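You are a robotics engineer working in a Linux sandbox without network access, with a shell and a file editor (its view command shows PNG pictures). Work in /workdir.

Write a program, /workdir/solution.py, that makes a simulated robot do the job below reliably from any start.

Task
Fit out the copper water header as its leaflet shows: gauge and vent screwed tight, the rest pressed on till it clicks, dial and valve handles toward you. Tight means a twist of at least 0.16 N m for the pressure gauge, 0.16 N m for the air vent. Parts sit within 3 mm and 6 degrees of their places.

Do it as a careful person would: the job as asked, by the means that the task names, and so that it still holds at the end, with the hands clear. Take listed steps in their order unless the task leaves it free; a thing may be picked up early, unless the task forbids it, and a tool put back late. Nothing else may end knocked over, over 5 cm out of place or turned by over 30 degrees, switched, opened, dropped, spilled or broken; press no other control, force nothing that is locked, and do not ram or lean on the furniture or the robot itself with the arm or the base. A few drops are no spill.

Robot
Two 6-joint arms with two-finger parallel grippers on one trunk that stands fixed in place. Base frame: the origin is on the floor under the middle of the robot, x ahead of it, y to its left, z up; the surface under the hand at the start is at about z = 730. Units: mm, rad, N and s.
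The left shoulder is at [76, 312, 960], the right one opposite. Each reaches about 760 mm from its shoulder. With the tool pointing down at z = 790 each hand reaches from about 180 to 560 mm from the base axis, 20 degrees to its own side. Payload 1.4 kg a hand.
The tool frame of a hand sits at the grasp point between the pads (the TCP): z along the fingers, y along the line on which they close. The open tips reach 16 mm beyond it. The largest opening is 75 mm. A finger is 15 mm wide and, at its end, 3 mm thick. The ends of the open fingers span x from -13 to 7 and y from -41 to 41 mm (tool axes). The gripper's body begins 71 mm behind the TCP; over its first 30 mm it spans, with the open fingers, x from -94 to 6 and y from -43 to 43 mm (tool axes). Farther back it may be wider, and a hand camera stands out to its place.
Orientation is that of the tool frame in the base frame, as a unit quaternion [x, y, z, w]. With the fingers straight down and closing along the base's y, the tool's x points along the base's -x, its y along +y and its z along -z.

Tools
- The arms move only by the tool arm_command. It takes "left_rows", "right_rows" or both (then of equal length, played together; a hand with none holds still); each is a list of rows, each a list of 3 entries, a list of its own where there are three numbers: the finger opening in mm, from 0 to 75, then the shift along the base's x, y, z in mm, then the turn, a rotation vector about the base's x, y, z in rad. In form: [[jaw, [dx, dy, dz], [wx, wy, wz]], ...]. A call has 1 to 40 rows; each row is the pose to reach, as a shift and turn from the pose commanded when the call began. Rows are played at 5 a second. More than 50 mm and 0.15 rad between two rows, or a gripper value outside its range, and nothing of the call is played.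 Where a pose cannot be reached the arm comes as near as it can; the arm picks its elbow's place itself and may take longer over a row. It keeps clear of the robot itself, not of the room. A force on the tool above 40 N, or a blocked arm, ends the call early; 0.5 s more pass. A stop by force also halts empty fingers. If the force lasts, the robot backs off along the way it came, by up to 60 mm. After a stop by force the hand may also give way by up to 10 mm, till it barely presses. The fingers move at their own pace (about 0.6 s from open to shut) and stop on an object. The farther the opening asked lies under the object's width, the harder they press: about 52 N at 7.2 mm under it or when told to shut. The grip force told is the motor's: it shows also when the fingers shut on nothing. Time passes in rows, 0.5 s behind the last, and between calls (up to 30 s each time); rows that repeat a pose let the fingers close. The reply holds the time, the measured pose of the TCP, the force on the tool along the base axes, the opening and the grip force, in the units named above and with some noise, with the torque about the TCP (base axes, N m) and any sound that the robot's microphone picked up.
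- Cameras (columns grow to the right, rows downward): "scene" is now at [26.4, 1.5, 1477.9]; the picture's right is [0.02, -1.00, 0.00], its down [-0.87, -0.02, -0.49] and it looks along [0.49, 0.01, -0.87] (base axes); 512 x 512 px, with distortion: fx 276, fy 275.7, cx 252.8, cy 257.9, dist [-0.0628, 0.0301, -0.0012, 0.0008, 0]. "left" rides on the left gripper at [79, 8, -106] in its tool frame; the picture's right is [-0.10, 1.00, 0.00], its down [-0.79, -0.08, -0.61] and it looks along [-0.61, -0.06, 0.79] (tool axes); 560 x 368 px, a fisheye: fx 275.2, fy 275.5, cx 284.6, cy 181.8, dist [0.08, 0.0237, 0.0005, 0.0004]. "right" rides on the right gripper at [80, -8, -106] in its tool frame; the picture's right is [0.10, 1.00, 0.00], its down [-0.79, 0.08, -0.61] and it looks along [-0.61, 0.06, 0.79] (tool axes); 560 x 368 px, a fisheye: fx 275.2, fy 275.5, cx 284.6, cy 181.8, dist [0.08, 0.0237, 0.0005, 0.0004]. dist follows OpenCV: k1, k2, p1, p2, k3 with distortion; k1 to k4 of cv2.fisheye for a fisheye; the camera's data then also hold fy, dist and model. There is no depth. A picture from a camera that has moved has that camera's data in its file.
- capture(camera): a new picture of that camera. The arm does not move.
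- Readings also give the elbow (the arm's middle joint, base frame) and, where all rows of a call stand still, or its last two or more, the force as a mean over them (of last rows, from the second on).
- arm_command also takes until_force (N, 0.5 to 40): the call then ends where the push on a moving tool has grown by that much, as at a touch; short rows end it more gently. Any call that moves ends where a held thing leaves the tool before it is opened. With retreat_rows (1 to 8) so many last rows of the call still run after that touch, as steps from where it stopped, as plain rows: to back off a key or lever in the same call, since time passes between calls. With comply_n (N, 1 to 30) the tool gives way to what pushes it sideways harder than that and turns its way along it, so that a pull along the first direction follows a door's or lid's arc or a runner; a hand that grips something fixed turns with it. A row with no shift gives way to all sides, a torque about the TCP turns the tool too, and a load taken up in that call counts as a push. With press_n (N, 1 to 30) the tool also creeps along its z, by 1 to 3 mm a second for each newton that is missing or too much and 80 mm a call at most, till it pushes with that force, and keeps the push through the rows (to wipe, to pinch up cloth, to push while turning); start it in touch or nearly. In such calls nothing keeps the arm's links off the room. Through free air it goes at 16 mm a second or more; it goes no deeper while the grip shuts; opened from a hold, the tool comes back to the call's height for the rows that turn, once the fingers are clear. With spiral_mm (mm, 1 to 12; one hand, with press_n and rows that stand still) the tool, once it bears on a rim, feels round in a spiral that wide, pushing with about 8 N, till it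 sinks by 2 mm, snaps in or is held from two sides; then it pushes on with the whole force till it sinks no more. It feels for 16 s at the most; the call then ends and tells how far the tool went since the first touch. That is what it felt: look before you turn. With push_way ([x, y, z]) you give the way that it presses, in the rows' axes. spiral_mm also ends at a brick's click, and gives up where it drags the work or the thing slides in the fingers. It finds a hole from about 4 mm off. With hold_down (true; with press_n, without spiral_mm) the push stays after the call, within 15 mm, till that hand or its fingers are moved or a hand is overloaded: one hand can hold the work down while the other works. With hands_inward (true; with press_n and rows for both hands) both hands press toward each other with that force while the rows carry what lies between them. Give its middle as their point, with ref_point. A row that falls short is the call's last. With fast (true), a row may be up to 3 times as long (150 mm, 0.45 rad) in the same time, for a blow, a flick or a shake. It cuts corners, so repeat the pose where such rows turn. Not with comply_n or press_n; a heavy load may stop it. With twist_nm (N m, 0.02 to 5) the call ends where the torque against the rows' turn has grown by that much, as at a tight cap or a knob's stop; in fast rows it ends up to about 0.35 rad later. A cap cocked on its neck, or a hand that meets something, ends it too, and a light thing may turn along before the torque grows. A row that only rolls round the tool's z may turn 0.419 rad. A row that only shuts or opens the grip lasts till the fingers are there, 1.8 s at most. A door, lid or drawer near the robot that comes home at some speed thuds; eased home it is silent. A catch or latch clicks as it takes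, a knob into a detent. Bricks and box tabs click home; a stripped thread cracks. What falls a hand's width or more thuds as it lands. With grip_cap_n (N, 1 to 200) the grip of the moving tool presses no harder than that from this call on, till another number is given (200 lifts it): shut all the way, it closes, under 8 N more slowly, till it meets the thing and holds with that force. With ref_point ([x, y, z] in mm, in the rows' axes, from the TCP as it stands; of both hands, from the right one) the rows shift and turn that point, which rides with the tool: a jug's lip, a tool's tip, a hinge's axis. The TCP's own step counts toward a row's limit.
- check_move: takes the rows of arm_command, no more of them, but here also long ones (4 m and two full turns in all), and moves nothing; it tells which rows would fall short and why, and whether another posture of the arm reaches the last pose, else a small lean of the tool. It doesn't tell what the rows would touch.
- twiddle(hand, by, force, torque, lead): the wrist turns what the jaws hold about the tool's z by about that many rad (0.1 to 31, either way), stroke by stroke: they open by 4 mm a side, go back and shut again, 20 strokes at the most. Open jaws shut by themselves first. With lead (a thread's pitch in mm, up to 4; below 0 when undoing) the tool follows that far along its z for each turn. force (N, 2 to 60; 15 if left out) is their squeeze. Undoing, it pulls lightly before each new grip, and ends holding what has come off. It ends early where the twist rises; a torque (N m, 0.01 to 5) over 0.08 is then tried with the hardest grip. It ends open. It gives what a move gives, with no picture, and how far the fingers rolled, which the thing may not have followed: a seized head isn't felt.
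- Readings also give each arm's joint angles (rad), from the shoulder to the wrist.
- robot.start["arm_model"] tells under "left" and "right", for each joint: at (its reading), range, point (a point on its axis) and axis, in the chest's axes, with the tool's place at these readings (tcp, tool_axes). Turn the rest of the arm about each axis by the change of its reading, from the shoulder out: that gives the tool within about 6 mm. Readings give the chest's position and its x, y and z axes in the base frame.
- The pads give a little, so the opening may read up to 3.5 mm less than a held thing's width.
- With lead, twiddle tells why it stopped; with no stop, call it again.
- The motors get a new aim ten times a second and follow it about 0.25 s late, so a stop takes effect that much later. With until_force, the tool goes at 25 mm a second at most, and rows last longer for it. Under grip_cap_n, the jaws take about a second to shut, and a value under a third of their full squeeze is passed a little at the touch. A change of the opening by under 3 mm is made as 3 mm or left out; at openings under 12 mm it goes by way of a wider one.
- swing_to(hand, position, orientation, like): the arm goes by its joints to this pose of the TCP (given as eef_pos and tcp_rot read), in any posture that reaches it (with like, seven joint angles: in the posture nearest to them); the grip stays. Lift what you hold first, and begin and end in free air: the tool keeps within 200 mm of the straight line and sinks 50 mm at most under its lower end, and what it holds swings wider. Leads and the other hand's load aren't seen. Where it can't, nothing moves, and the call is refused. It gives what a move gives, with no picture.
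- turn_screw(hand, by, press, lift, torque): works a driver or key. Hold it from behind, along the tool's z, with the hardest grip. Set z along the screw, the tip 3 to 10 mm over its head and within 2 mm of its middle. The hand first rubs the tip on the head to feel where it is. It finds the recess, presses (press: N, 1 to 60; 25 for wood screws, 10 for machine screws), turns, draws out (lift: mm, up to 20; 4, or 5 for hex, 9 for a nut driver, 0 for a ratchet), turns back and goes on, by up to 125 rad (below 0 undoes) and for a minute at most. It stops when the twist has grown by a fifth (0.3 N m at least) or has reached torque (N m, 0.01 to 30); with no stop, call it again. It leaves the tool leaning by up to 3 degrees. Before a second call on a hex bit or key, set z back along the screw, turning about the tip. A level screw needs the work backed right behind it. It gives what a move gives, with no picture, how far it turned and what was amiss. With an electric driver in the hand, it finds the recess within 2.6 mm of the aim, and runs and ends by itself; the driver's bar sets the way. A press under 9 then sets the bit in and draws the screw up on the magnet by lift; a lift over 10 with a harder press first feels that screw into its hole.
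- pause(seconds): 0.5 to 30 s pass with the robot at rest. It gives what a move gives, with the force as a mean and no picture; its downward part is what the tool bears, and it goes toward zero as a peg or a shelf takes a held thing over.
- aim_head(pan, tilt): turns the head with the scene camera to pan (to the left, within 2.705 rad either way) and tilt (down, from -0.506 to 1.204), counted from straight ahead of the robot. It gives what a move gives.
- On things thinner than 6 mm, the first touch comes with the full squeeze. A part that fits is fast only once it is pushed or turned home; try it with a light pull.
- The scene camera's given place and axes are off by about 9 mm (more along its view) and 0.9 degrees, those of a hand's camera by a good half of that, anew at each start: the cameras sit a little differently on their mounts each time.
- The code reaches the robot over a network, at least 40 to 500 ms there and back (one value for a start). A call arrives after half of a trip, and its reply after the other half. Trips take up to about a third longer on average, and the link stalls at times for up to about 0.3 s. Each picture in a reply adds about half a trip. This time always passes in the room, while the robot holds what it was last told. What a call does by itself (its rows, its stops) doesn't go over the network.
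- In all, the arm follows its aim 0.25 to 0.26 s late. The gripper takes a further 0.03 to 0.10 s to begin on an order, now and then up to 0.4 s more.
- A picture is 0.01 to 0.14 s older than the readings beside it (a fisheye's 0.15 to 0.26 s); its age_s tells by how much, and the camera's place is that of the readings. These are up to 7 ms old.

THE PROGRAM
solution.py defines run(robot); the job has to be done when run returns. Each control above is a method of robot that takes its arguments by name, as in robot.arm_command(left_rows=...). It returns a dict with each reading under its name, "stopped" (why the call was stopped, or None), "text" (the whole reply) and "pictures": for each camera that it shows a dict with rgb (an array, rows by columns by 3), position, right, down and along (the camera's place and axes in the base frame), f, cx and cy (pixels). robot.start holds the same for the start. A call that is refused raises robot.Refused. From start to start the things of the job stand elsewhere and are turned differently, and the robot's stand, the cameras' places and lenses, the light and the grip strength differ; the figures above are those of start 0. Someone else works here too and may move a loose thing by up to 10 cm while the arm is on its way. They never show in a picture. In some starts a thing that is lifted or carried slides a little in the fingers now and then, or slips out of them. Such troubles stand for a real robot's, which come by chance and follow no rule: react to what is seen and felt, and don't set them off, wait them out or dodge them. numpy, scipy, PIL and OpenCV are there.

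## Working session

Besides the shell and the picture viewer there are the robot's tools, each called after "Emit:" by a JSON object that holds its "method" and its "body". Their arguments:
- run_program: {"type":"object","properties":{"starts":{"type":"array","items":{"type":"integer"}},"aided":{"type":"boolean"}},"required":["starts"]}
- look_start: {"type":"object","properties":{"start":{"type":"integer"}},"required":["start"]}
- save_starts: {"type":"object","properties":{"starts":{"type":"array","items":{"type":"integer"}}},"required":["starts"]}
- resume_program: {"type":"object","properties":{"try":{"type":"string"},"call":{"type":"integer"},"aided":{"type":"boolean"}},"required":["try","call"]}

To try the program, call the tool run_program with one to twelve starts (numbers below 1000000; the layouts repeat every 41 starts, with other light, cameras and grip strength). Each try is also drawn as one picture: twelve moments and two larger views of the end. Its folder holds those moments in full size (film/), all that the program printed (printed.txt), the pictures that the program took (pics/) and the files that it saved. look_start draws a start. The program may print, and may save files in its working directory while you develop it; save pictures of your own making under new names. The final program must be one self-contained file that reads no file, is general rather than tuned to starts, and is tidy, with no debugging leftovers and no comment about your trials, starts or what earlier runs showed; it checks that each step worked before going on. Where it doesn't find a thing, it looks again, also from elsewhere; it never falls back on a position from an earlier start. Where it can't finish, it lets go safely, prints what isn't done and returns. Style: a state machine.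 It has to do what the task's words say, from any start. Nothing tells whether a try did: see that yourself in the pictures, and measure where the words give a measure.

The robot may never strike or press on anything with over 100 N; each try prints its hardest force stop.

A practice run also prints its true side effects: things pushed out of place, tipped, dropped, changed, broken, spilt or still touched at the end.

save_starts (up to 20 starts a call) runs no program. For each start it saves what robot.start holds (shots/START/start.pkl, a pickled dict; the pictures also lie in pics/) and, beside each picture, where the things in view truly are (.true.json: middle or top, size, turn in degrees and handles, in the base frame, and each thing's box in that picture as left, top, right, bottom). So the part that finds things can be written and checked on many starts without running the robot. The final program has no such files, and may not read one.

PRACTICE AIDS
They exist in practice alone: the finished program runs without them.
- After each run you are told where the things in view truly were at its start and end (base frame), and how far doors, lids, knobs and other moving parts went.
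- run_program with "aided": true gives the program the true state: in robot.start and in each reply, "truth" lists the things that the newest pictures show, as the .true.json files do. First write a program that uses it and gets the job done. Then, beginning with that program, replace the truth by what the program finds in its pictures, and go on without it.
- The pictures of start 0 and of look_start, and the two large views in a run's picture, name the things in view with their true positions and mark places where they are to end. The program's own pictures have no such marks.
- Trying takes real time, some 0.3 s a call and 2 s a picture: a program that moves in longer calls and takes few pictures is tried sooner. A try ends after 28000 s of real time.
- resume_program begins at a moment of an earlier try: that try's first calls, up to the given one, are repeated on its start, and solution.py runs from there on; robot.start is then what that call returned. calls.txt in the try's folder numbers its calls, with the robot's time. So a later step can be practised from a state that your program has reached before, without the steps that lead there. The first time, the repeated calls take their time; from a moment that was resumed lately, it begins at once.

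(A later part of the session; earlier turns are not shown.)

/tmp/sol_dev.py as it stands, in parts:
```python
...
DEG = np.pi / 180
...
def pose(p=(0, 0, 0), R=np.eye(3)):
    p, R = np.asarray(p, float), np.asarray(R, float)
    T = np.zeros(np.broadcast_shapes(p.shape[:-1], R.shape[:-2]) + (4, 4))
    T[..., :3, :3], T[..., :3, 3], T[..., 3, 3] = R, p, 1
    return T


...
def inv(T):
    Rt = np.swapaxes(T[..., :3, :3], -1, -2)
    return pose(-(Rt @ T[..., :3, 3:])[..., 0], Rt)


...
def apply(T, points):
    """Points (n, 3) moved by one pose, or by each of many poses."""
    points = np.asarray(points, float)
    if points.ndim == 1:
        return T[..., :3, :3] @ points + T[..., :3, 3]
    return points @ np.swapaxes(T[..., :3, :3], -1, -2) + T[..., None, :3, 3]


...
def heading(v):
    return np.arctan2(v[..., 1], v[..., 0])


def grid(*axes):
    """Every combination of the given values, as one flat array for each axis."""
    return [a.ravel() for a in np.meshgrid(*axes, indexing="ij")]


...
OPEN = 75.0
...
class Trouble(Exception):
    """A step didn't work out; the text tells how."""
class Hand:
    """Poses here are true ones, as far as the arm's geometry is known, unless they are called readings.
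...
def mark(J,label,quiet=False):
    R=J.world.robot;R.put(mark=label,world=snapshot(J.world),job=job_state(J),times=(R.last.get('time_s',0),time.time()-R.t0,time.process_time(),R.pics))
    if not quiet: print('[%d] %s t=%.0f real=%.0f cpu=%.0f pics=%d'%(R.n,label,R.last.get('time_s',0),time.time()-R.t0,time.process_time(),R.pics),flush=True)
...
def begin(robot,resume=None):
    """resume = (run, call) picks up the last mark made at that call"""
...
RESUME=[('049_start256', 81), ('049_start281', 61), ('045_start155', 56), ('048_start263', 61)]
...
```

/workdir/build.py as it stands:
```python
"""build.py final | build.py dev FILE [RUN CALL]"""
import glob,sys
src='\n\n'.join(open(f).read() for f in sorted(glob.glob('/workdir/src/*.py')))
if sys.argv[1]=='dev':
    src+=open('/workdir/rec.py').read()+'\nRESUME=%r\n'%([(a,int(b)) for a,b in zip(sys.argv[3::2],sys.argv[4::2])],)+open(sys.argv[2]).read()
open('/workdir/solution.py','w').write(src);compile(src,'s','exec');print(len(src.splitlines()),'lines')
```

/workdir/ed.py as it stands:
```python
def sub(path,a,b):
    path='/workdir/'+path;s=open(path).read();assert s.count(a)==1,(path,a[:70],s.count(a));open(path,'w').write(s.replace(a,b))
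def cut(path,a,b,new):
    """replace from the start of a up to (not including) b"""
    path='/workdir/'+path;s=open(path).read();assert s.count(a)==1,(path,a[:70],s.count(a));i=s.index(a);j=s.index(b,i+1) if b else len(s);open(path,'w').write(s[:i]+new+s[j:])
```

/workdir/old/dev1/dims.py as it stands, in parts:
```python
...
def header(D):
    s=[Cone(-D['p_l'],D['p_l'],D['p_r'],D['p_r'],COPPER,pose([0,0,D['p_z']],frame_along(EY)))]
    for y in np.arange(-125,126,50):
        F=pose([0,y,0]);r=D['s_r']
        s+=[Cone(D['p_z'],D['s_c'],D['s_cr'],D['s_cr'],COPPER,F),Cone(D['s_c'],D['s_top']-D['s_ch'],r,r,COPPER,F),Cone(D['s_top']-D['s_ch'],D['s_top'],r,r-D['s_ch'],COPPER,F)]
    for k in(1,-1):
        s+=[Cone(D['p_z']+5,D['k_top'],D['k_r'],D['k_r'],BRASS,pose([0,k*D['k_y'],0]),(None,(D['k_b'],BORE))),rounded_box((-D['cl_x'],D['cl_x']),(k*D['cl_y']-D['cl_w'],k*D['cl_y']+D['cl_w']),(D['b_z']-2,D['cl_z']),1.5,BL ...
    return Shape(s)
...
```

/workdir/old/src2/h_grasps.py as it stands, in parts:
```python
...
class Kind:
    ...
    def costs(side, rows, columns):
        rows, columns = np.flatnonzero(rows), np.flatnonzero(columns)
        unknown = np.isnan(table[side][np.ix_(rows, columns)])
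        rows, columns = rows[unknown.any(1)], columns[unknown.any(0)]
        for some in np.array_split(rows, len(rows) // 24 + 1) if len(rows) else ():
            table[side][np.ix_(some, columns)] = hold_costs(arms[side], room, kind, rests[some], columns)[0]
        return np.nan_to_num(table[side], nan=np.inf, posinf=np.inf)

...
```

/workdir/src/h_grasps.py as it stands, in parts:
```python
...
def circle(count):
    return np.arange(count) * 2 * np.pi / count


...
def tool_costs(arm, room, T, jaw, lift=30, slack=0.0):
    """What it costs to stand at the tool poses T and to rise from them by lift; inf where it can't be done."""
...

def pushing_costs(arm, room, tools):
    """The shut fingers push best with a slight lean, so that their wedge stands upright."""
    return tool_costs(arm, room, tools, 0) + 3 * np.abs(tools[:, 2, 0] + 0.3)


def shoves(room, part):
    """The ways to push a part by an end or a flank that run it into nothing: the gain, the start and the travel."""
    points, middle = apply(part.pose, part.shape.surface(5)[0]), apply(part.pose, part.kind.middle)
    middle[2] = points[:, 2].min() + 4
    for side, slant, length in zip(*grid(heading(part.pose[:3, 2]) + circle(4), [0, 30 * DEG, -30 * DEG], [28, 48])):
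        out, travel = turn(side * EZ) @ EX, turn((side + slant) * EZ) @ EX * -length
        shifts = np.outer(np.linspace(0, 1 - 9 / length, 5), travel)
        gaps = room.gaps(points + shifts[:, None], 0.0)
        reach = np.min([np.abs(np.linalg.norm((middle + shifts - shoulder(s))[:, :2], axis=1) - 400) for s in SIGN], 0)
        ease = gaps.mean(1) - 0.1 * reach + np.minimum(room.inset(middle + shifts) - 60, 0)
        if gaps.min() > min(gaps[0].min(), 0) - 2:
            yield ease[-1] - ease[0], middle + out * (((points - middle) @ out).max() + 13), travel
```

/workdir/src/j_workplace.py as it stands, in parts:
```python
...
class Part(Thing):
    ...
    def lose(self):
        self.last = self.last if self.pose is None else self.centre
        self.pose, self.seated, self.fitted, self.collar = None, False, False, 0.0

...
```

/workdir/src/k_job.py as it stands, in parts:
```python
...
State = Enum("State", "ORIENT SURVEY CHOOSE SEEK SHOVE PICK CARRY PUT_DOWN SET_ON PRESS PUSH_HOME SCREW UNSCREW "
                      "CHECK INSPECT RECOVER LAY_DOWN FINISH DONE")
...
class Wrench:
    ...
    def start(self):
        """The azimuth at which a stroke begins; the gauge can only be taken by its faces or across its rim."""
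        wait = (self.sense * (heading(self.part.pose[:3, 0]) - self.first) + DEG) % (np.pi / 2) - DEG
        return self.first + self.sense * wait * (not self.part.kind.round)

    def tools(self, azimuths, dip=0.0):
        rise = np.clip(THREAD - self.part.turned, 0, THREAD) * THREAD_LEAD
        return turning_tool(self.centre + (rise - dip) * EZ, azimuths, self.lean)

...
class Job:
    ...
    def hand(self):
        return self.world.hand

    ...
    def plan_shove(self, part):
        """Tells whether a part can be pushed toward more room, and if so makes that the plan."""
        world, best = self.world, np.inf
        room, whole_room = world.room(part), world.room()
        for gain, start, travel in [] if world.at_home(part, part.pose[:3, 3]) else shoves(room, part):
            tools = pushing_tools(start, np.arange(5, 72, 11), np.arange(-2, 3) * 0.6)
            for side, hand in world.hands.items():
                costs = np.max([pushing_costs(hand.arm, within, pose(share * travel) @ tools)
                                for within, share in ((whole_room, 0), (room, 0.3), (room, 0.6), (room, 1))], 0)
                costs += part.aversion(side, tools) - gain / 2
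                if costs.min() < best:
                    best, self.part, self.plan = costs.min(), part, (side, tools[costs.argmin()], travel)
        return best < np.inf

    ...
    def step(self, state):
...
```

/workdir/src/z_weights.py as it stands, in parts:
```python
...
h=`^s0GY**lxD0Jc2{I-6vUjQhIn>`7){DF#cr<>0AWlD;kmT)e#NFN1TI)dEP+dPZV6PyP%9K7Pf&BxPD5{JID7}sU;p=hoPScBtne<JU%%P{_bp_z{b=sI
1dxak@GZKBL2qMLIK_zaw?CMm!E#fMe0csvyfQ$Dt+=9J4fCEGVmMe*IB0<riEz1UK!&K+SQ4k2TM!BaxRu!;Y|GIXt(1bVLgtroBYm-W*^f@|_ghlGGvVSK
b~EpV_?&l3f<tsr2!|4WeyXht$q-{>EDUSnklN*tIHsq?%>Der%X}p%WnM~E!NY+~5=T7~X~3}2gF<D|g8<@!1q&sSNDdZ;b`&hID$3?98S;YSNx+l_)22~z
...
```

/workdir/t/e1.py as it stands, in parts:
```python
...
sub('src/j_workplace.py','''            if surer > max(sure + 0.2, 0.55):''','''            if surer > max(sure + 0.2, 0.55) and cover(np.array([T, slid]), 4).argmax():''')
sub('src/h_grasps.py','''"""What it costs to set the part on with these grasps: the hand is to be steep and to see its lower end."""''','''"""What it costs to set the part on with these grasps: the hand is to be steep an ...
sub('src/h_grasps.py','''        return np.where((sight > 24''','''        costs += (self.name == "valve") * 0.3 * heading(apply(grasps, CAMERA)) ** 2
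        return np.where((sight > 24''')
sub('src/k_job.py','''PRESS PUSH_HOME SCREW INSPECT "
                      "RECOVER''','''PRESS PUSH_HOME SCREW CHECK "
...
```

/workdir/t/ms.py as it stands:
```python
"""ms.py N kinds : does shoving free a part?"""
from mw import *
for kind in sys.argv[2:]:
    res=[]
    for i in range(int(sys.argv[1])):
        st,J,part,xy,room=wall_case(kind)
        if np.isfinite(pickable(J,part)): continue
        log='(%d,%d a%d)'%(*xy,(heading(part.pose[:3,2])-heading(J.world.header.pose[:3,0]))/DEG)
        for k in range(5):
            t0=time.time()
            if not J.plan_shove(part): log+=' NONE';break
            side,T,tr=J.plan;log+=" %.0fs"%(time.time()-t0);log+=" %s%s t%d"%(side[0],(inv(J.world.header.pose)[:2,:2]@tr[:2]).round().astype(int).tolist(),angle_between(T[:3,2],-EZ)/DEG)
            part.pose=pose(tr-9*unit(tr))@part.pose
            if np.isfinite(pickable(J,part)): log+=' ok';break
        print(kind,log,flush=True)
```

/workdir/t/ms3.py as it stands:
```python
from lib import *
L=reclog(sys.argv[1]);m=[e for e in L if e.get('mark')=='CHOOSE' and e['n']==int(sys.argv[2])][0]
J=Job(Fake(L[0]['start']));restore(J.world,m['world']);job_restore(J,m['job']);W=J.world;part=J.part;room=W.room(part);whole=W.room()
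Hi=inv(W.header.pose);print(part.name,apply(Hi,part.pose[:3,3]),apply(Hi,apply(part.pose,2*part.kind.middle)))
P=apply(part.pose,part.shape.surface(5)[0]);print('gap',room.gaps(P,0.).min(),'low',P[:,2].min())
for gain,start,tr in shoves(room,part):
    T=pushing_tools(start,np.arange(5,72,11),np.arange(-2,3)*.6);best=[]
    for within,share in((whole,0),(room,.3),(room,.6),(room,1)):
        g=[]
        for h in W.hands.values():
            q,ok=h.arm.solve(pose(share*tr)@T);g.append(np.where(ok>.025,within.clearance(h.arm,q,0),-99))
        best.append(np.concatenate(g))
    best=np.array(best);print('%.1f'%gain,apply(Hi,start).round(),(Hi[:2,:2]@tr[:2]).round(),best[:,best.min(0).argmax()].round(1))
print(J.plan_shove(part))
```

```bash
cd /workdir && cat > /tmp/e.py <<'E'
from ed import *
sub('src/h_grasps.py','''    middle[2] = points[:, 2].min() + 4
    for side, slant, length in zip(*grid(heading(part.pose[:3, 2]) + circle(4), [0, 30 * DEG, -30 * DEG], [28, 48])):
''','''    middle[2] = points[:, 2].min() + np.clip(middle[2] - points[:, 2].min() - 6, 4, 9)
    sides, slants = heading(part.pose[:3, 2]) + circle(4), np.arange(-32, 33, 16) * DEG
    for side, slant, length in zip(*grid(sides, slants, [28, 48])):
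''')
sub('src/h_grasps.py','''def pushing_costs(arm, room, tools):''','''def pushing_costs(arm, room, tools, slack=0.0):''')
sub('src/h_grasps.py','''tool_costs(arm, room, tools, 0) + 3''','''tool_costs(arm, room, tools, 0, 30, slack) + 3''')
sub('src/k_job.py','''                costs = np.max([pushing_costs(hand.arm, within, pose(share * travel) @ tools)
                                for within, share in ((whole_room, 0), (room, 0.3), (room, 0.6), (room, 1))], 0)
''','''                costs = pushing_costs(hand.arm, whole_room, tools)
                k = np.isfinite(costs)
                for share in (0.25, 0.5, 0.75, 1):
                    costs[k] += pushing_costs(hand.arm, room, pose(share * travel) @ tools[k], 1.5) / 4
''')
sub('src/k_job.py','- gain / 2','- gain')
E
PYTHONPATH=. ./py /tmp/e.py; time ./py t/ms3.py 062_start291 250; ./py build.py dev t/one.py 061_start291 246
(timeout 400 ./py t/ms.py 70 vent gauge cap > /tmp/a1.txt 2>&1 &) ; timeout 250 ./py t/ms.py 70 valve;  timeout 200 ./py t/ms.py 25 pipe; sleep 20; cat /tmp/a1.txt
```

```text
air vent [ -82.13 -254.31   16.03] [ -12.15 -237.39   16.03]
gap 0.6278748 low 730.200227022443
7.1 [   0. -234.    9.] [-27.   9.] [3.1 1.7 1.7 0.3]
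15.9 [   0. -234.    9.] [-46.  15.] [3.1 1.7 0.  8.8]
5.0 [   0. -234.    9.] [-28.   1.] [7.3 7.  6.6 6.1]
10.3 [   0. -234.    9.] [-48.   2.] [7.3 6.7 6.1 6.8]
-3.9 [ -95. -257.    9.] [28. -1.] [5.3 5.7 5.4 4.9]
-6.1 [ -95. -257.    9.] [48. -2.] [4.5 5.3 4.7 3.9]
7.6 [ -40. -274.    9.] [-20.  20.] [-10.3  -8.6  -8.6  -8.6]
15.6 [ -40. -274.    9.] [-34.  34.] [-10.3  -8.6  -8.6  -8.6]
True
3964 lines
valve (40,242 a-179) 1s l[-27, -8] t5 1s l[-28, 0] t16 1s l[28, 0] t27 1s l[-28, 0] t16 1s l[28, 0] t27
valve (43,-85 a-88) 3s r[14, 24] t16 ok
valve (39,242 a178) 2s l[-27, -7] t5 1s l[28, -1] t38 1s l[-28, 1] t5 1s l[28, -1] t38 1s l[-28, 1] t5
valve (272,52 a-88) 2s l[-24, -41] t49 ok
valve (52,-75 a-90) NONE
valve (-61,-112 a166) 2s r[-1, 28] t16 NONE
valve (52,180 a-90) 3s l[25, 41] t16 ok
valve (52,-28 a90) 3s l[26, -41] t38 ok
pipe (38,-117 a-89) 3s r[25, 41] t5 ok
pipe (38,152 a-89) 3s l[26, -41] t16 ok
pipe (-37,-42 a-90) 6s r[-25, 41] t49 ok
pipe (37,107 a89) 5s l[26, 41] t27 ok
pipe (38,116 a-89) NONE
pipe (38,-103 a90) 4s r[25, 41] t5 ok
pipe (-75,-12 a0) NONE
pipe (-38,-42 a89) 3s l[-26, -41] t49 ok
pipe (-72,-256 a-179) 1s r[-41, 25] t38 ok
pipe (-74,-257 a-179) 2s r[-41, 25] t38 ok
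pipe (40,-91 a-88) 4s r[25, 41] t5 ok
pipe (37,176 a-90) 2s l[25, -41] t27 ok
pipe (37,131 a-89) 5s l[25, 41] t27 ok
pipe (38,-46 a90) 4s r[25, 41] t16 ok
vent (49,249 a0) 1s l[-24, -15] t16 ok
vent (-39,-249 a0) 2s r[-41, 25] t16 ok
vent (-50,249 a0) 2s l[24, -15] t5 ok
vent (-42,249 a0) 2s l[24, -15] t5 ok
vent (-26,247 a-14) 1s l[27, -7] t5 1s l[48, 2] t38 ok
vent (45,131 a91) 2s r[25, 41] t27 ok
vent (-58,249 a-179) 1s l[24, -15] t5 ok
vent (257,104 a92) 1s l[-24, -42] t49 ok
vent (45,88 a92) 2s l[24, 42] t27 ok
gauge (232,-98 a-135) 0s r[7, 27] t49 NONE
gauge (-141,267 a141) 2s l[-22, 18] t5 3s r[-16, 23] t49 3s l[-23, -16] t27 ok
cap (-64,251 a0) 2s r[24, -15] t38 ok
cap (1,251 a178) 1s l[27, -8] t38 1s l[-28, 1] t27 2s l[28, -1] t38 2s l[-28, 1] t27 2s l[28, -1] t38
cap (49,162 a-37) NONE
cap (43,-135 a-90) 3s r[25, -41] t16 ok
cap (52,-252 a-179) 1s r[-24, 15] t16 ok
cap (29,246 a-34) NONE
cap (42,3 a-90) 2s r[25, -41] t16 ok
cap (43,10 a-86) NONE
cap (43,-193 a-86) 1s r[23, 42] t27 2s r[9, -26] t27 ok
cap (-29,-251 a-1) 1s r[-40, 26] t27 ok
cap (42,200 a-90) NONE
cap (43,-45 a-90) 2s r[25, -41] t16 ok
cap (42,137 a-90) 2s l[26, 41] t16 ok
real	0m15.351s
user	0m14.754s
sys	0m0.464s
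```

Emit:
{"method": "resume_program", "body": {"try": "061_start291", "call": 246, "aided": true}}

```text
start 291: the program ran to its end; ended at 992 s after 237 calls; force stops 0; side effects: none; picture: runs/063_start291/film.png
truly, at the start (base frame, mm): red valve middle [501.0, 136.0, 741.0], turned -26.0 degrees; red pipe middle [565.0, 315.0, 781.0], turned 90.0 degrees; blue valve middle [453.0, 223.0, 741.0], turned -179.0 degrees; blue pipe middle [465.0, 315.0, 781.0], turned 90.0 degrees; white valve middle [378.0, -216.0, 741.0], turned 153.0 degrees; white pipe middle [515.0, 315.0, 781.0], turned 90.0 degrees; orange valve middle [419.0, -12.0, 741.0], turned 90.0 degrees; orange pipe middle [615.0, 315.0, 781.0], turned 90.0 degrees; stop cap middle [421.0, 135.0, 745.0], turned -43.0 degrees; stop cap middle [679.0, 100.0, 745.0], turned 155.0 degrees; pressure gauge middle [453.0, -204.0, 741.0], turned 77.0 degrees; air vent middle [473.0, -65.0, 746.0], turned 57.0 degrees; thumb nut middle [455.0, 435.0, 737.0], turned 90.0 degrees; thumb nut middle [525.0, 435.0, 737.0], turned 90.0 degrees; clear cover middle [420.0, 608.0, 746.0], turned -90.0 degrees; red crank middle [635.0, 428.0, 745.0], turned -90.0 degrees
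truly, at the end (base frame, mm): red valve middle [501.0, 136.0, 741.0], turned -26.0 degrees; red pipe middle [565.0, 315.0, 781.0], turned 90.0 degrees; blue valve middle [453.0, 223.0, 741.0], turned -179.0 degrees; blue pipe middle [465.0, 315.0, 781.0], turned 90.0 degrees; white valve middle [378.0, -216.0, 741.0], turned 153.0 degrees; white pipe middle [515.0, 315.0, 781.0], turned 90.0 degrees; orange valve middle [419.0, -12.0, 741.0], turned 90.0 degrees; orange pipe middle [615.0, 315.0, 781.0], turned 90.0 degrees; stop cap middle [421.0, 135.0, 745.0], turned -43.0 degrees; stop cap middle [679.0, 100.0, 745.0], turned 155.0 degrees; pressure gauge middle [560.0, 220.0, 823.0], turned -89.0 degrees; air vent middle [560.0, -160.0, 821.0], turned -160.0 degrees; leaflet middle [829.0, -30.0, 863.0], turned -91.0 degrees
resume ('061_start291', 246) 531.4
[246] CHOOSE t=531 real=6 cpu=7 pics=0
[246] SEEK t=531 real=6 cpu=7 pics=0
[250] CHOOSE t=546 real=25 cpu=12 pics=2
[250] SHOVE t=546 real=31 cpu=18 pics=2
[263] CHOOSE t=582 real=62 cpu=19 pics=4
[263] SEEK t=582 real=62 cpu=19 pics=4
[267] CHOOSE t=591 real=74 cpu=22 pics=6
[267] PICK t=591 real=77 cpu=25 pics=6
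[275] CARRY t=607 real=97 cpu=27 pics=9
[277] PUT_DOWN t=616 real=110 cpu=28 pics=10
[283] CHOOSE t=624 real=123 cpu=29 pics=11
[283] PICK t=624 real=125 cpu=32 pics=11
[292] CARRY t=646 real=150 cpu=35 pics=14
[295] PUT_DOWN t=657 real=169 cpu=35 pics=15
[301] CHOOSE t=665 real=180 cpu=36 pics=16
[301] PICK t=665 real=181 cpu=37 pics=16
[309] CARRY t=680 real=200 cpu=40 pics=19
[311] SET_ON t=688 real=213 cpu=41 pics=20
[326] CHOOSE t=712 real=258 cpu=45 pics=24
[326] SCREW t=712 real=258 cpu=45 pics=24
[483] CHECK t=992 real=646 cpu=62 pics=42
[483] END t=992 real=646 cpu=62 pics=42
```

```bash
cd /workdir && cat > t/drop.py <<'E'
import builtins
LOG=open('log.txt','w')
def print(*a,**k): builtins.print('[%d]'%G['R'].n,*a,file=LOG,flush=True)
G={};_run=Hand.run
def _run_drop(h,readings):
    J=G['J'];rng=G['rng']
    if h.part and sys._getframe(2).f_code.co_name=='carry' and sys._getframe(2).f_locals.get('final') and G.get(h.part,0)<2:
        part=h.part;G[part]=G.get(part,0)+1;k=max(1,int(rng.uniform(.45,1)*(len(readings)-2)));_run(h,readings[:k])
        part.pose=h.held;h.part=None;h.jaw=min(h.width+25,OPEN);_run(h,[readings[k]]*4);part.lose()
        print('DROP',part.name,'at',apply(inv(J.world.header.pose),part.last).round(),'efforts before',part.efforts);G['worst'].append((part.efforts,G['R'].n));part.efforts=0;J.troubles=0;part.shunned=[]
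        raise Trouble('dropped')
    _run(h,readings)
Hand.run=_run_drop
def run(robot):
    J=begin(robot,RESUME);R=J.world.robot;state=State[R.label];G.update(J=J,R=R,rng=np.random.default_rng(int(abs(sum(robot.start['left_eef_pos']))*100)),worst=[]);shoves=0
    while state is not State.DONE:
        mark(J,state.name,True);shoves+=state is State.SHOVE
        try: new=J.step(state)
        except Exception: builtins.print('CRASH [%d]'%R.n,traceback.format_exc()[-900:]);break
        if J.troubles>25 and new is State.RECOVER: builtins.print('too many troubles');break
        state=new
    mark(J,'END',True);builtins.print('drops',len(G['worst']),'shoves',shoves,'worst',sorted(G['worst'])[-3:],'left',[(p.name,p.efforts,p.searches) for p in J.world.parts if not p.fitted])
E
./py build.py dev t/drop.py; df -h /workdir | tail -1; du -sh runs
```

```text
3974 lines
/dev/vda        252G   23G   59G  29% /
8.7G	runs
```

Emit:
{"method": "run_program", "body": {"starts": [357,359,360,366,368,349,329,338,335,339,344,361], "aided": true}}

```text
start 357: the program ran to its end; ended at 4978 s after 2262 calls; force stops 0; side effects: wm red valve on the floor; wm blue pipe on the floor; wm orange pipe on the floor; picture: runs/064_start357/film.png
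truly, at the start (base frame, mm): red valve middle [376.0, 8.0, 741.0], turned 134.0 degrees; red pipe middle [515.0, 165.0, 781.0], turned 90.0 degrees; blue valve middle [347.0, 217.0, 741.0], turned -36.0 degrees; blue pipe middle [415.0, 165.0, 781.0], turned 90.0 degrees; white valve middle [365.0, -188.0, 741.0], turned 164.0 degrees; white pipe middle [465.0, 165.0, 781.0], turned 90.0 degrees; orange valve middle [600.0, -44.0, 741.0], turned -109.0 degrees; orange pipe middle [565.0, 165.0, 781.0], turned 90.0 degrees; stop cap middle [353.0, 96.0, 745.0], turned -116.0 degrees; stop cap middle [361.0, -267.0, 745.0], turned -102.0 degrees; pressure gauge middle [461.0, -96.0, 748.0], turned 163.0 degrees; air vent middle [364.0, -352.0, 746.0], turned -63.0 degrees; clear cover middle [370.0, 457.0, 746.0], turned -90.0 degrees; thumb nut middle [405.0, 285.0, 737.0], turned 90.0 degrees; turntable base middle [485.0, 457.0, 758.0], turned -90.0 degrees; thumb nut middle [475.0, 285.0, 737.0], turned 90.0 degrees
truly, at the end (base frame, mm): red valve middle [450.0, 282.0, 11.0], turned -149.0 degrees; red pipe middle [515.0, 165.0, 781.0], turned 90.0 degrees; blue valve middle [505.0, -45.0, 822.0], turned -89.0 degrees; white valve middle [514.0, -142.0, 822.0], turned 128.0 degrees; white pipe middle [509.0, -145.0, 877.0], turned 13.0 degrees; orange valve middle [505.0, -195.0, 823.0], turned -90.0 degrees; orange pipe middle [3.0, -450.0, 8.0], turned 86.0 degrees; stop cap middle [510.0, -245.0, 805.0], turned -62.0 degrees; pressure gauge middle [510.0, 70.0, 823.0], turned -90.0 degrees; air vent middle [510.0, -310.0, 821.0], turned 145.0 degrees; clear cover middle [370.0, 457.0, 746.0], turned -90.0 degrees
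drops 18 shoves 1 worst [(4, 1742), (4, 1854), (5, 1689)] left [('inner stop cap', 0, 3), ('red valve', 0, 3), ('orange pipe', 0, 3), ('blue pipe', 0, 3), ('red pipe', 1, 0)]

start 359: the program ran to its end; ended at 5746 s after 2294 calls; force stops 0; side effects: wm blue pipe on the floor; wm vent on the floor; picture: runs/064_start359/film.png
truly, at the start (base frame, mm): red valve middle [355.0, 117.0, 762.0], turned 47.0 degrees; red pipe middle [365.0, 165.0, 781.0], turned 90.0 degrees; blue valve middle [493.0, -23.0, 741.0], turned -91.0 degrees; blue pipe middle [265.0, 165.0, 781.0], turned 90.0 degrees; white valve middle [479.0, -304.0, 741.0], turned -17.0 degrees; white pipe middle [315.0, 165.0, 781.0], turned 90.0 degrees; orange valve middle [468.0, 69.0, 741.0], turned -40.0 degrees; orange pipe middle [415.0, 165.0, 781.0], turned 90.0 degrees; stop cap middle [244.0, 25.0, 745.0], turned -153.0 degrees; stop cap middle [280.0, -149.0, 745.0], turned 41.0 degrees; pressure gauge middle [332.0, -350.0, 752.0], turned 52.0 degrees; air vent middle [445.0, -252.0, 746.0], turned -112.0 degrees; thumb nut middle [325.0, 285.0, 737.0], turned 90.0 degrees; thumb nut middle [255.0, 285.0, 737.0], turned 90.0 degrees; red crank middle [435.0, 277.0, 745.0], turned -90.0 degrees; green gear middle [470.0, 395.0, 760.0], turned -50.0 degrees
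truly, at the end (base frame, mm): red valve middle [153.0, -25.0, 741.0], turned -6.0 degrees; red pipe middle [365.0, 165.0, 781.0], turned 90.0 degrees; blue valve middle [355.0, -45.0, 823.0], turned -90.0 degrees; white valve middle [355.0, -145.0, 822.0], turned -90.0 degrees; white pipe middle [176.0, -45.0, 738.0], turned 172.0 degrees; orange valve middle [355.0, -195.0, 822.0], turned -91.0 degrees; orange pipe middle [361.0, -194.0, 877.0], turned 107.0 degrees; stop cap middle [360.0, -245.0, 805.0], turned 109.0 degrees; pressure gauge middle [360.0, 70.0, 823.0], turned -90.0 degrees; clear cover middle [220.0, 457.0, 746.0], turned -90.0 degrees; turntable base middle [335.0, 457.0, 758.0], turned -90.0 degrees
drops 22 shoves 18 worst [(6, 2030), (7, 742), (7, 1886)] left [('air vent', 6, 3), ('inner stop cap', 4, 3), ('red valve', 24, 0), ('white pipe', 24, 0), ('blue pipe', 0, 3), ('red pipe', 0, 0)]

start 360: the program ran to its end; ended at 5080 s after 1949 calls; force stops 0; side effects: wm vent on the floor; picture: runs/064_start360/film.png
truly, at the start (base frame, mm): red valve middle [631.0, 190.0, 741.0], turned -155.0 degrees; red pipe middle [515.0, 315.0, 781.0], turned 90.0 degrees; blue valve middle [391.0, 368.0, 741.0], turned -2.0 degrees; blue pipe middle [415.0, 315.0, 781.0], turned 90.0 degrees; white valve middle [649.0, -122.0, 741.0], turned -35.0 degrees; white pipe middle [465.0, 315.0, 781.0], turned 90.0 degrees; orange valve middle [463.0, -78.0, 762.0], turned 14.0 degrees; orange pipe middle [565.0, 315.0, 781.0], turned 90.0 degrees; stop cap middle [640.0, 268.0, 745.0], turned -138.0 degrees; stop cap middle [589.0, 10.0, 745.0], turned -133.0 degrees; pressure gauge middle [316.0, 27.0, 741.0], turned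 -172.0 degrees; air vent middle [453.0, -202.0, 746.0], turned -45.0 degrees; clear cover middle [370.0, 607.0, 746.0], turned -90.0 degrees; thumb nut middle [405.0, 435.0, 737.0], turned 90.0 degrees; thumb nut middle [475.0, 435.0, 737.0], turned 90.0 degrees; turntable base middle [485.0, 607.0, 758.0], turned -90.0 degrees
truly, at the end (base frame, mm): red valve middle [505.0, 155.0, 822.0], turned -90.0 degrees; red pipe middle [509.0, 155.0, 877.0], turned -107.0 degrees; blue valve middle [505.0, 105.0, 822.0], turned -90.0 degrees; blue pipe middle [509.0, 105.0, 877.0], turned -147.0 degrees; white pipe middle [465.0, 315.0, 781.0], turned 90.0 degrees; orange valve middle [505.0, -45.0, 822.0], turned -90.0 degrees; orange pipe middle [703.0, 86.0, 738.0], turned -177.0 degrees; stop cap middle [403.0, -63.0, 745.0], turned -22.0 degrees; stop cap middle [510.0, -95.0, 805.0], turned 144.0 degrees; pressure gauge middle [510.0, 220.0, 823.0], turned -90.0 degrees; clear cover middle [370.0, 607.0, 746.0], turned -90.0 degrees
drops 18 shoves 10 worst [(6, 1872), (7, 665), (7, 1205)] left [('air vent', 12, 3), ('inner stop cap', 0, 3), ('white valve', 0, 3), ('orange pipe', 24, 0), ('white pipe', 0, 0)]

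start 366: the program ran to its end; ended at 5294 s after 2280 calls; force stops 4, the hardest at 40 N; side effects: wm white pipe on the floor; wm orange valve on the floor; wm cap0 on the floor; wm cap1 on the floor; wm vent on the floor; picture: runs/064_start366/film.png
truly, at the start (base frame, mm): red valve middle [406.0, -34.0, 741.0], turned 74.0 degrees; red pipe middle [515.0, 165.0, 781.0], turned 90.0 degrees; blue valve middle [528.0, 226.0, 741.0], turned 125.0 degrees; blue pipe middle [415.0, 165.0, 781.0], turned 90.0 degrees; white valve middle [589.0, -47.0, 741.0], turned 29.0 degrees; white pipe middle [465.0, 165.0, 781.0], turned 90.0 degrees; orange valve middle [341.0, 75.0, 741.0], turned 147.0 degrees; orange pipe middle [565.0, 165.0, 781.0], turned 90.0 degrees; stop cap middle [648.0, 138.0, 745.0], turned 20.0 degrees; stop cap middle [332.0, -71.0, 745.0], turned -65.0 degrees; pressure gauge middle [458.0, -328.0, 746.0], turned 35.0 degrees; air vent middle [390.0, -318.0, 746.0], turned -87.0 degrees; clear cover middle [370.0, 457.0, 746.0], turned -90.0 degrees; thumb nut middle [405.0, 285.0, 737.0], turned 90.0 degrees; turntable base middle [485.0, 457.0, 758.0], turned -90.0 degrees; thumb nut middle [475.0, 285.0, 737.0], turned 90.0 degrees
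truly, at the end (base frame, mm): red valve middle [505.0, 5.0, 822.0], turned -89.0 degrees; red pipe middle [530.0, 136.0, 738.0], turned 90.0 degrees; blue valve middle [505.0, -45.0, 822.0], turned -89.0 degrees; blue pipe middle [510.0, -45.0, 877.0], turned 29.0 degrees; white valve middle [505.0, -145.0, 822.0], turned -90.0 degrees; white pipe middle [282.0, -403.0, 8.0], turned -140.0 degrees; orange pipe middle [565.0, 165.0, 781.0], turned 45.0 degrees; pressure gauge middle [510.0, 70.0, 823.0], turned -86.0 degrees; clear cover middle [370.0, 457.0, 746.0], turned -90.0 degrees
drops 21 shoves 15 worst [(5, 1482), (6, 1339), (7, 191)] left [('air vent', 0, 3), ('outer stop cap', 0, 3), ('inner stop cap', 0, 3), ('orange valve', 0, 3), ('orange pipe', 2, 0), ('white pipe', 2, 3), ('red pipe', 24, 0)]

start 368: the program ran to its end; ended at 4806 s after 2154 calls; force stops 0; side effects: none; picture: runs/064_start368/film.png
truly, at the start (base frame, mm): red valve middle [321.0, 154.0, 741.0], turned 85.0 degrees; red pipe middle [515.0, 265.0, 781.0], turned 90.0 degrees; blue valve middle [358.0, -138.0, 741.0], turned 64.0 degrees; blue pipe middle [415.0, 265.0, 781.0], turned 90.0 degrees; white valve middle [618.0, 88.0, 741.0], turned -127.0 degrees; white pipe middle [465.0, 265.0, 781.0], turned 90.0 degrees; orange valve middle [615.0, -38.0, 741.0], turned -39.0 degrees; orange pipe middle [565.0, 265.0, 781.0], turned 90.0 degrees; stop cap middle [628.0, 261.0, 745.0], turned -73.0 degrees; stop cap middle [342.0, -291.0, 745.0], turned 132.0 degrees; pressure gauge middle [462.0, -210.0, 749.0], turned -7.0 degrees; air vent middle [585.0, -347.0, 746.0], turned -169.0 degrees; clear cover middle [370.0, 557.0, 746.0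], turned -90.0 degrees; thumb nut middle [405.0, 385.0, 737.0], turned 90.0 degrees; thumb nut middle [475.0, 385.0, 737.0], turned 90.0 degrees; turntable base middle [485.0, 557.0, 758.0], turned -90.0 degrees
truly, at the end (base frame, mm): red valve middle [505.0, 105.0, 822.0], turned -89.0 degrees; red pipe middle [700.0, 40.0, 738.0], turned 16.0 degrees; blue valve middle [505.0, 55.0, 822.0], turned -89.0 degrees; blue pipe middle [510.0, 55.0, 877.0], turned 85.0 degrees; white valve middle [505.0, -45.0, 822.0], turned -90.0 degrees; white pipe middle [510.0, -45.0, 877.0], turned 42.0 degrees; orange valve middle [505.0, -95.0, 822.0], turned -90.0 degrees; orange pipe middle [510.0, -95.0, 877.0], turned -47.0 degrees; stop cap middle [510.0, -145.0, 805.0], turned 68.0 degrees; stop cap middle [510.0, 5.0, 805.0], turned 136.0 degrees; pressure gauge middle [510.0, 170.0, 823.0], turned -90.0 degrees; air vent middle [510.0, -210.0, 821.0], turned -69.0 degrees; clear cover middle [370.0, 557.0, 746.0], turned -90.0 degrees
drops 23 shoves 13 worst [(4, 1871), (5, 106), (11, 950)] left [('red pipe', 24, 0)]

start 349: the program ran to its end; ended at 4532 s after 1744 calls; force stops 0; side effects: wm blue valve is still touched; wm vent was dropped, not set down; wm white valve was dropped, not set down; picture: runs/064_start349/film.png
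truly, at the start (base frame, mm): red valve middle [426.0, -475.0, 741.0], turned -114.0 degrees; red pipe middle [481.0, -248.0, 781.0], turned 45.0 degrees; blue valve middle [302.0, -325.0, 741.0], turned 151.0 degrees; blue pipe middle [410.0, -177.0, 781.0], turned 45.0 degrees; white valve middle [468.0, -365.0, 741.0], turned 121.0 degrees; white pipe middle [445.0, -212.0, 781.0], turned 45.0 degrees; orange valve middle [331.0, -179.0, 741.0], turned 58.0 degrees; orange pipe middle [516.0, -283.0, 781.0], turned 45.0 degrees; stop cap middle [367.0, -515.0, 745.0], turned -82.0 degrees; stop cap middle [232.0, -371.0, 745.0], turned -120.0 degrees; pressure gauge middle [243.0, -518.0, 779.0], turned -167.0 degrees; air vent middle [299.0, -545.0, 746.0], turned -87.0 degrees; thumb nut middle [488.0, -85.0, 737.0], turned 45.0 degrees; leaflet middle [507.0, -625.0, 863.0], turned -134.0 degrees; thumb nut middle [537.0, -134.0, 737.0], turned 45.0 degrees; clear cover middle [585.0, 62.0, 746.0], turned -135.0 degrees
truly, at the end (base frame, mm): red valve middle [360.0, -353.0, 822.0], turned -136.0 degrees; red pipe middle [210.0, -43.0, 54.0], turned -6.0 degrees; blue valve middle [-12.0, -167.0, 63.0], turned -73.0 degrees; blue pipe middle [410.0, -177.0, 781.0], turned 45.0 degrees; white valve middle [150.0, -414.0, 741.0], turned 119.0 degrees; white pipe middle [445.0, -212.0, 781.0], turned 45.0 degrees; orange valve middle [144.0, -362.0, 741.0], turned 41.0 degrees; orange pipe middle [516.0, -283.0, 781.0], turned 45.0 degrees; stop cap middle [187.0, -534.0, 805.0], turned -11.0 degrees; stop cap middle [293.0, -428.0, 805.0], turned 173.0 degrees; pressure gauge middle [410.0, -311.0, 823.0], turned -135.0 degrees; air vent middle [141.0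, -580.0, 821.0], turned -132.0 degrees
drops 14 shoves 0 worst [(5, 776), (6, 1092), (6, 1393)] left [('orange valve', 25, 0), ('white valve', 25, 0), ('blue valve', 0, 3), ('orange pipe', 0, 0), ('white pipe', 0, 0), ('blue pipe', 0, 0), ('red pipe', 0, 3)]

start 329: the program ran to its end; ended at 5330 s after 2438 calls; force stops 0; side effects: wm orange pipe on the floor; wm orange valve was dropped, not set down; wm red valve was dropped, not set down; wm white valve was dropped, not set down; picture: runs/064_start329/film.png
truly, at the start (base frame, mm): red valve middle [395.0, 143.0, 741.0], turned -44.0 degrees; red pipe middle [565.0, 165.0, 781.0], turned 90.0 degrees; blue valve middle [653.0, -121.0, 741.0], turned 4.0 degrees; blue pipe middle [465.0, 165.0, 781.0], turned 90.0 degrees; white valve middle [401.0, -183.0, 741.0], turned 163.0 degrees; white pipe middle [515.0, 165.0, 781.0], turned 90.0 degrees; orange valve middle [386.0, 19.0, 741.0], turned -179.0 degrees; orange pipe middle [615.0, 165.0, 781.0], turned 90.0 degrees; stop cap middle [390.0, -111.0, 745.0], turned -4.0 degrees; stop cap middle [517.0, -443.0, 745.0], turned 35.0 degrees; pressure gauge middle [630.0, -182.0, 749.0], turned -86.0 degrees; air vent middle [486.0, -112.0, 746.0], turned -88.0 degrees; clear cover middle [420.0, 458.0, 746.0], turned -90.0 degrees; thumb nut middle [455.0, 285.0, 737.0], turned 90.0 degrees; turntable base middle [535.0, 458.0, 758.0], turned -90.0 degrees; thumb nut middle [525.0, 285.0, 737.0], turned 90.0 degrees
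truly, at the end (base frame, mm): red valve middle [554.0, 5.0, 822.0], turned -89.0 degrees; red pipe middle [630.0, 14.0, 738.0], turned 38.0 degrees; blue valve middle [363.0, 2.0, 741.0], turned -75.0 degrees; blue pipe middle [465.0, 165.0, 781.0], turned 90.0 degrees; white valve middle [692.0, 54.0, 748.0], turned 0.0 degrees; white pipe middle [515.0, 165.0, 781.0], turned 90.0 degrees; orange valve middle [555.0, -195.0, 822.0], turned -91.0 degrees; stop cap middle [560.0, -245.0, 805.0], turned 56.0 degrees; stop cap middle [560.0, -95.0, 805.0], turned 39.0 degrees; pressure gauge middle [560.0, 70.0, 823.0], turned -91.0 degrees; air vent middle [560.0, -310.0, 821.0], turned -19.0 degrees
drops 16 shoves 8 worst [(4, 1946), (9, 418), (11, 1261)] left [('white valve', 25, 0), ('blue valve', 24, 0), ('orange pipe', 0, 3), ('white pipe', 0, 0), ('blue pipe', 0, 0), ('red pipe', 25, 0)]

start 338: the program ran to its end; ended at 4716 s after 2000 calls; force stops 0; side effects: wm red pipe on the floor; wm cap0 on the floor; wm cap1 is still touched; picture: runs/064_start338/film.png
truly, at the start (base frame, mm): red valve middle [404.0, -38.0, 742.0], turned -9.0 degrees; red pipe middle [465.0, 215.0, 781.0], turned 90.0 degrees; blue valve middle [276.0, -10.0, 741.0], turned 144.0 degrees; blue pipe middle [365.0, 215.0, 781.0], turned 90.0 degrees; white valve middle [374.0, -136.0, 741.0], turned -19.0 degrees; white pipe middle [415.0, 215.0, 781.0], turned 90.0 degrees; orange valve middle [522.0, 31.0, 741.0], turned 8.0 degrees; orange pipe middle [515.0, 215.0, 781.0], turned 90.0 degrees; stop cap middle [282.0, -84.0, 745.0], turned -78.0 degrees; stop cap middle [320.0, -254.0, 745.0], turned -57.0 degrees; pressure gauge middle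 [526.0, -55.0, 741.0], turned -173.0 degrees; air vent middle [428.0, -306.0, 757.0], turned 130.0 degrees; thumb nut middle [355.0, 335.0, 737.0], turned 90.0 degrees; thumb nut middle [425.0, 335.0, 737.0], turned 90.0 degrees; red crank middle [535.0, 328.0, 745.0], turned -90.0 degrees
truly, at the end (base frame, mm): red valve middle [455.0, 55.0, 823.0], turned -90.0 degrees; blue valve middle [455.0, 5.0, 822.0], turned -89.0 degrees; blue pipe middle [460.0, 5.0, 877.0], turned 19.0 degrees; white valve middle [455.0, -95.0, 822.0], turned -90.0 degrees; white pipe middle [459.0, -95.0, 877.0], turned 118.0 degrees; orange valve middle [455.0, -145.0, 822.0], turned -90.0 degrees; orange pipe middle [459.0, -145.0, 877.0], turned -88.0 degrees; stop cap middle [122.0, -1002.0, 13.0], turned -89.0 degrees; pressure gauge middle [460.0, 120.0, 823.0], turned -90.0 degrees; air vent middle [460.0, -260.0, 821.0], turned 90.0 degrees; clear cover middle [320.0, 508.0, 746.0], turned -90.0 degrees
drops 23 shoves 2 worst [(6, 421), (8, 1916), (12, 828)] left [('outer stop cap', 0, 3), ('inner stop cap', 0, 3), ('red pipe', 0, 3)]

start 335: the program ran to its end; ended at 3625 s after 1584 calls; force stops 0; side effects: wm white valve on the floor; wm orange pipe on the floor; wm cap0 on the floor; wm gauge on the floor; wm cap1 is still touched; picture: runs/064_start335/film.png
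truly, at the start (base frame, mm): red valve middle [573.0, 171.0, 741.0], turned 137.0 degrees; red pipe middle [465.0, 315.0, 781.0], turned 90.0 degrees; blue valve middle [518.0, -135.0, 743.0], turned 153.0 degrees; blue pipe middle [365.0, 315.0, 781.0], turned 90.0 degrees; white valve middle [580.0, -14.0, 741.0], turned 24.0 degrees; white pipe middle [415.0, 315.0, 781.0], turned 90.0 degrees; orange valve middle [355.0, 367.0, 741.0], turned -106.0 degrees; orange pipe middle [515.0, 315.0, 781.0], turned 90.0 degrees; stop cap middle [343.0, 182.0, 745.0], turned -140.0 degrees; stop cap middle [278.0, 51.0, 745.0], turned 149.0 degrees; pressure gauge middle [364.0, -3.0, 741.0], turned 75.0 degrees; air vent middle [355.0, -168.0, 746.0], turned 7.0 degrees; thumb nut middle [355.0, 435.0, 737.0], turned 90.0 degrees; thumb nut middle [425.0, 435.0, 737.0], turned 90.0 degrees; clear cover middle [320.0, 608.0, 746.0], turned -90.0 degrees; red crank middle [535.0, 428.0, 745.0], turned -90.0 degrees
truly, at the end (base frame, mm): red valve middle [455.0, 155.0, 822.0], turned -89.0 degrees; red pipe middle [460.0, 155.0, 877.0], turned 32.0 degrees; blue valve middle [455.0, 105.0, 822.0], turned -90.0 degrees; blue pipe middle [460.0, 105.0, 877.0], turned 16.0 degrees; white pipe middle [415.0, 315.0, 781.0], turned 90.0 degrees; orange valve middle [455.0, -45.0, 822.0], turned -91.0 degrees; pressure gauge middle [-377.0, 1030.0, 11.0], turned -2.0 degrees; air vent middle [460.0, -160.0, 821.0], turned 44.0 degrees; clear cover middle [320.0, 608.0, 746.0], turned -90.0 degrees
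drops 19 shoves 0 worst [(3, 1410), (3, 1504), (7, 1056)] left [('pressure gauge', 1, 3), ('outer stop cap', 0, 3), ('inner stop cap', 0, 3), ('white valve', 0, 3), ('orange pipe', 0, 3), ('white pipe', 1, 0)]

start 339: the program ran to its end; ended at 6347 s after 2457 calls; force stops 0; side effects: wm white valve on the floor; picture: runs/064_start339/film.png
truly, at the start (base frame, mm): red valve middle [256.0, -122.0, 741.0], turned -28.0 degrees; red pipe middle [365.0, 265.0, 781.0], turned 90.0 degrees; blue valve middle [276.0, -204.0, 741.0], turned -96.0 degrees; blue pipe middle [265.0, 265.0, 781.0], turned 90.0 degrees; white valve middle [494.0, -232.0, 741.0], turned 16.0 degrees; white pipe middle [315.0, 265.0, 781.0], turned 90.0 degrees; orange valve middle [456.0, -47.0, 741.0], turned -48.0 degrees; orange pipe middle [415.0, 265.0, 781.0], turned 90.0 degrees; stop cap middle [248.0, 107.0, 745.0], turned 135.0 degrees; stop cap middle [412.0, -240.0, 745.0], turned 120.0 degrees; pressure gauge middle [198.0, -334.0, 741.0], turned 151.0 degrees; air vent middle [570.0, -206.0, 746.0], turned 66.0 degrees; thumb nut middle [255.0, 385.0, 737.0], turned 90.0 degrees; thumb nut middle [325.0, 385.0, 737.0], turned 90.0 degrees; red crank middle [435.0, 377.0, 745.0], turned -90.0 degrees; leaflet middle [674.0, -73.0, 863.0], turned -77.0 degrees
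truly, at the end (base frame, mm): red valve middle [355.0, 105.0, 822.0], turned -90.0 degrees; red pipe middle [359.0, 104.0, 877.0], turned -66.0 degrees; blue valve middle [355.0, 55.0, 822.0], turned -90.0 degrees; blue pipe middle [360.0, 54.0, 877.0], turned 99.0 degrees; white pipe middle [315.0, 265.0, 781.0], turned 90.0 degrees; orange valve middle [355.0, -95.0, 822.0], turned -89.0 degrees; orange pipe middle [360.0, -95.0, 877.0], turned -72.0 degrees; stop cap middle [360.0, -145.0, 805.0], turned -14.0 degrees; stop cap middle [360.0, 5.0, 805.0], turned -102.0 degrees; pressure gauge middle [360.0, 170.0, 823.0], turned -90.0 degrees; air vent middle [360.0, -210.0, 821.0], turned -123.0 degrees; clear cover middle [220.0, 557.0, 746.0], turned -90.0 degrees; thumb nut middle [255.0, 385.0, 737.0], turned 90.0 degrees; turntable base middle [335.0, 557.0, 758.0], turned -90.0 degrees; thumb nut middle [325.0, 385.0, 737.0], turned 90.0 degrees
drops 22 shoves 0 worst [(6, 786), (6, 1557), (19, 1895)] left [('white valve', 0, 3), ('white pipe', 1, 0)]

start 344: the program ran to its end; ended at 5322 s after 2213 calls; force stops 0; side effects: wm vent on the floor; picture: runs/064_start344/film.png
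truly, at the start (base frame, mm): red valve middle [556.0, -13.0, 741.0], turned -153.0 degrees; red pipe middle [415.0, 315.0, 781.0], turned 90.0 degrees; blue valve middle [550.0, 95.0, 741.0], turned -80.0 degrees; blue pipe middle [315.0, 315.0, 781.0], turned 90.0 degrees; white valve middle [228.0, 279.0, 741.0], turned 4.0 degrees; white pipe middle [365.0, 315.0, 781.0], turned 90.0 degrees; orange valve middle [336.0, 67.0, 741.0], turned -12.0 degrees; orange pipe middle [465.0, 315.0, 781.0], turned 90.0 degrees; stop cap middle [475.0, -20.0, 745.0], turned 153.0 degrees; stop cap middle [574.0, -190.0, 745.0], turned 166.0 degrees; pressure gauge middle [238.0, -176.0, 741.0], turned 2.0 degrees; air vent middle [266.0, -73.0, 746.0], turned -2.0 degrees; thumb nut middle [305.0, 435.0, 737.0], turned 90.0 degrees; thumb nut middle [375.0, 435.0, 737.0], turned 90.0 degrees; red crank middle [485.0, 427.0, 745.0], turned -90.0 degrees
truly, at the end (base frame, mm): red valve middle [405.0, 155.0, 822.0], turned -89.0 degrees; red pipe middle [409.0, 156.0, 877.0], turned 82.0 degrees; blue valve middle [405.0, 105.0, 822.0], turned -90.0 degrees; blue pipe middle [409.0, 106.0, 877.0], turned -58.0 degrees; white valve middle [405.0, 5.0, 822.0], turned -91.0 degrees; white pipe middle [409.0, 4.0, 877.0], turned -73.0 degrees; orange valve middle [405.0, -45.0, 822.0], turned -91.0 degrees; orange pipe middle [410.0, -45.0, 877.0], turned 10.0 degrees; stop cap middle [410.0, -95.0, 805.0], turned -86.0 degrees; stop cap middle [410.0, 55.0, 805.0], turned -169.0 degrees; pressure gauge middle [410.0, 220.0, 823.0], turned -90.0 degrees; air vent middle [92.0, -358.0, 16.0], turned -168.0 degrees; clear cover middle [270.0, 607.0, 746.0], turned -90.0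 degrees; thumb nut middle [305.0, 435.0, 737.0], turned 90.0 degrees; turntable base middle [385.0, 607.0, 758.0], turned -90.0 degrees
drops 24 shoves 0 worst [(4, 1965), (4, 2096), (5, 399)] left [('air vent', 0, 3)]

start 361: the program ran to its end; ended at 4415 s after 1947 calls; force stops 0; side effects: wm red pipe on the floor; wm vent on the floor; picture: runs/064_start361/film.png
truly, at the start (base frame, mm): red valve middle [608.0, -14.0, 741.0], turned -152.0 degrees; red pipe middle [515.0, 215.0, 781.0], turned 90.0 degrees; blue valve middle [607.0, -225.0, 741.0], turned 157.0 degrees; blue pipe middle [415.0, 215.0, 781.0], turned 90.0 degrees; white valve middle [333.0, -331.0, 741.0], turned 97.0 degrees; white pipe middle [465.0, 215.0, 781.0], turned 90.0 degrees; orange valve middle [326.0, 66.0, 741.0], turned 127.0 degrees; orange pipe middle [565.0, 215.0, 781.0], turned 90.0 degrees; stop cap middle [700.0, 96.0, 745.0], turned -168.0 degrees; stop cap middle [393.0, -231.0, 745.0], turned 89.0 degrees; pressure gauge middle [387.0, -293.0, 741.0], turned 76.0 degrees; air vent middle [450.0, -283.0, 746.0], turned 88.0 degrees; clear cover middle [370.0, 508.0, 746.0], turned -90.0 degrees; thumb nut middle [405.0, 335.0, 737.0], turned 90.0 degrees; turntable base middle [485.0, 508.0, 758.0], turned -90.0 degrees; thumb nut middle [475.0, 335.0, 737.0], turned 90.0 degrees
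truly, at the end (base frame, mm): red valve middle [505.0, 55.0, 823.0], turned -89.0 degrees; red pipe middle [435.0, -213.0, 8.0], turned -34.0 degrees; blue valve middle [505.0, 5.0, 822.0], turned -89.0 degrees; blue pipe middle [510.0, 6.0, 877.0], turned -111.0 degrees; white valve middle [505.0, -95.0, 822.0], turned -90.0 degrees; white pipe middle [509.0, -95.0, 877.0], turned 174.0 degrees; orange valve middle [505.0, -145.0, 822.0], turned -90.0 degrees; orange pipe middle [577.0, 4.0, 738.0], turned 146.0 degrees; stop cap middle [510.0, -195.0, 805.0], turned 70.0 degrees; stop cap middle [510.0, -45.0, 805.0], turned -14.0 degrees; pressure gauge middle [510.0, 120.0, 823.0], turned -89.0 degrees; clear cover middle [370.0, 508.0, 746.0], turned -90.0 degrees
drops 23 shoves 4 worst [(5, 1223), (8, 1355), (9, 1887)] left [('air vent', 0, 3), ('orange pipe', 25, 0), ('red pipe', 0, 3)]
```

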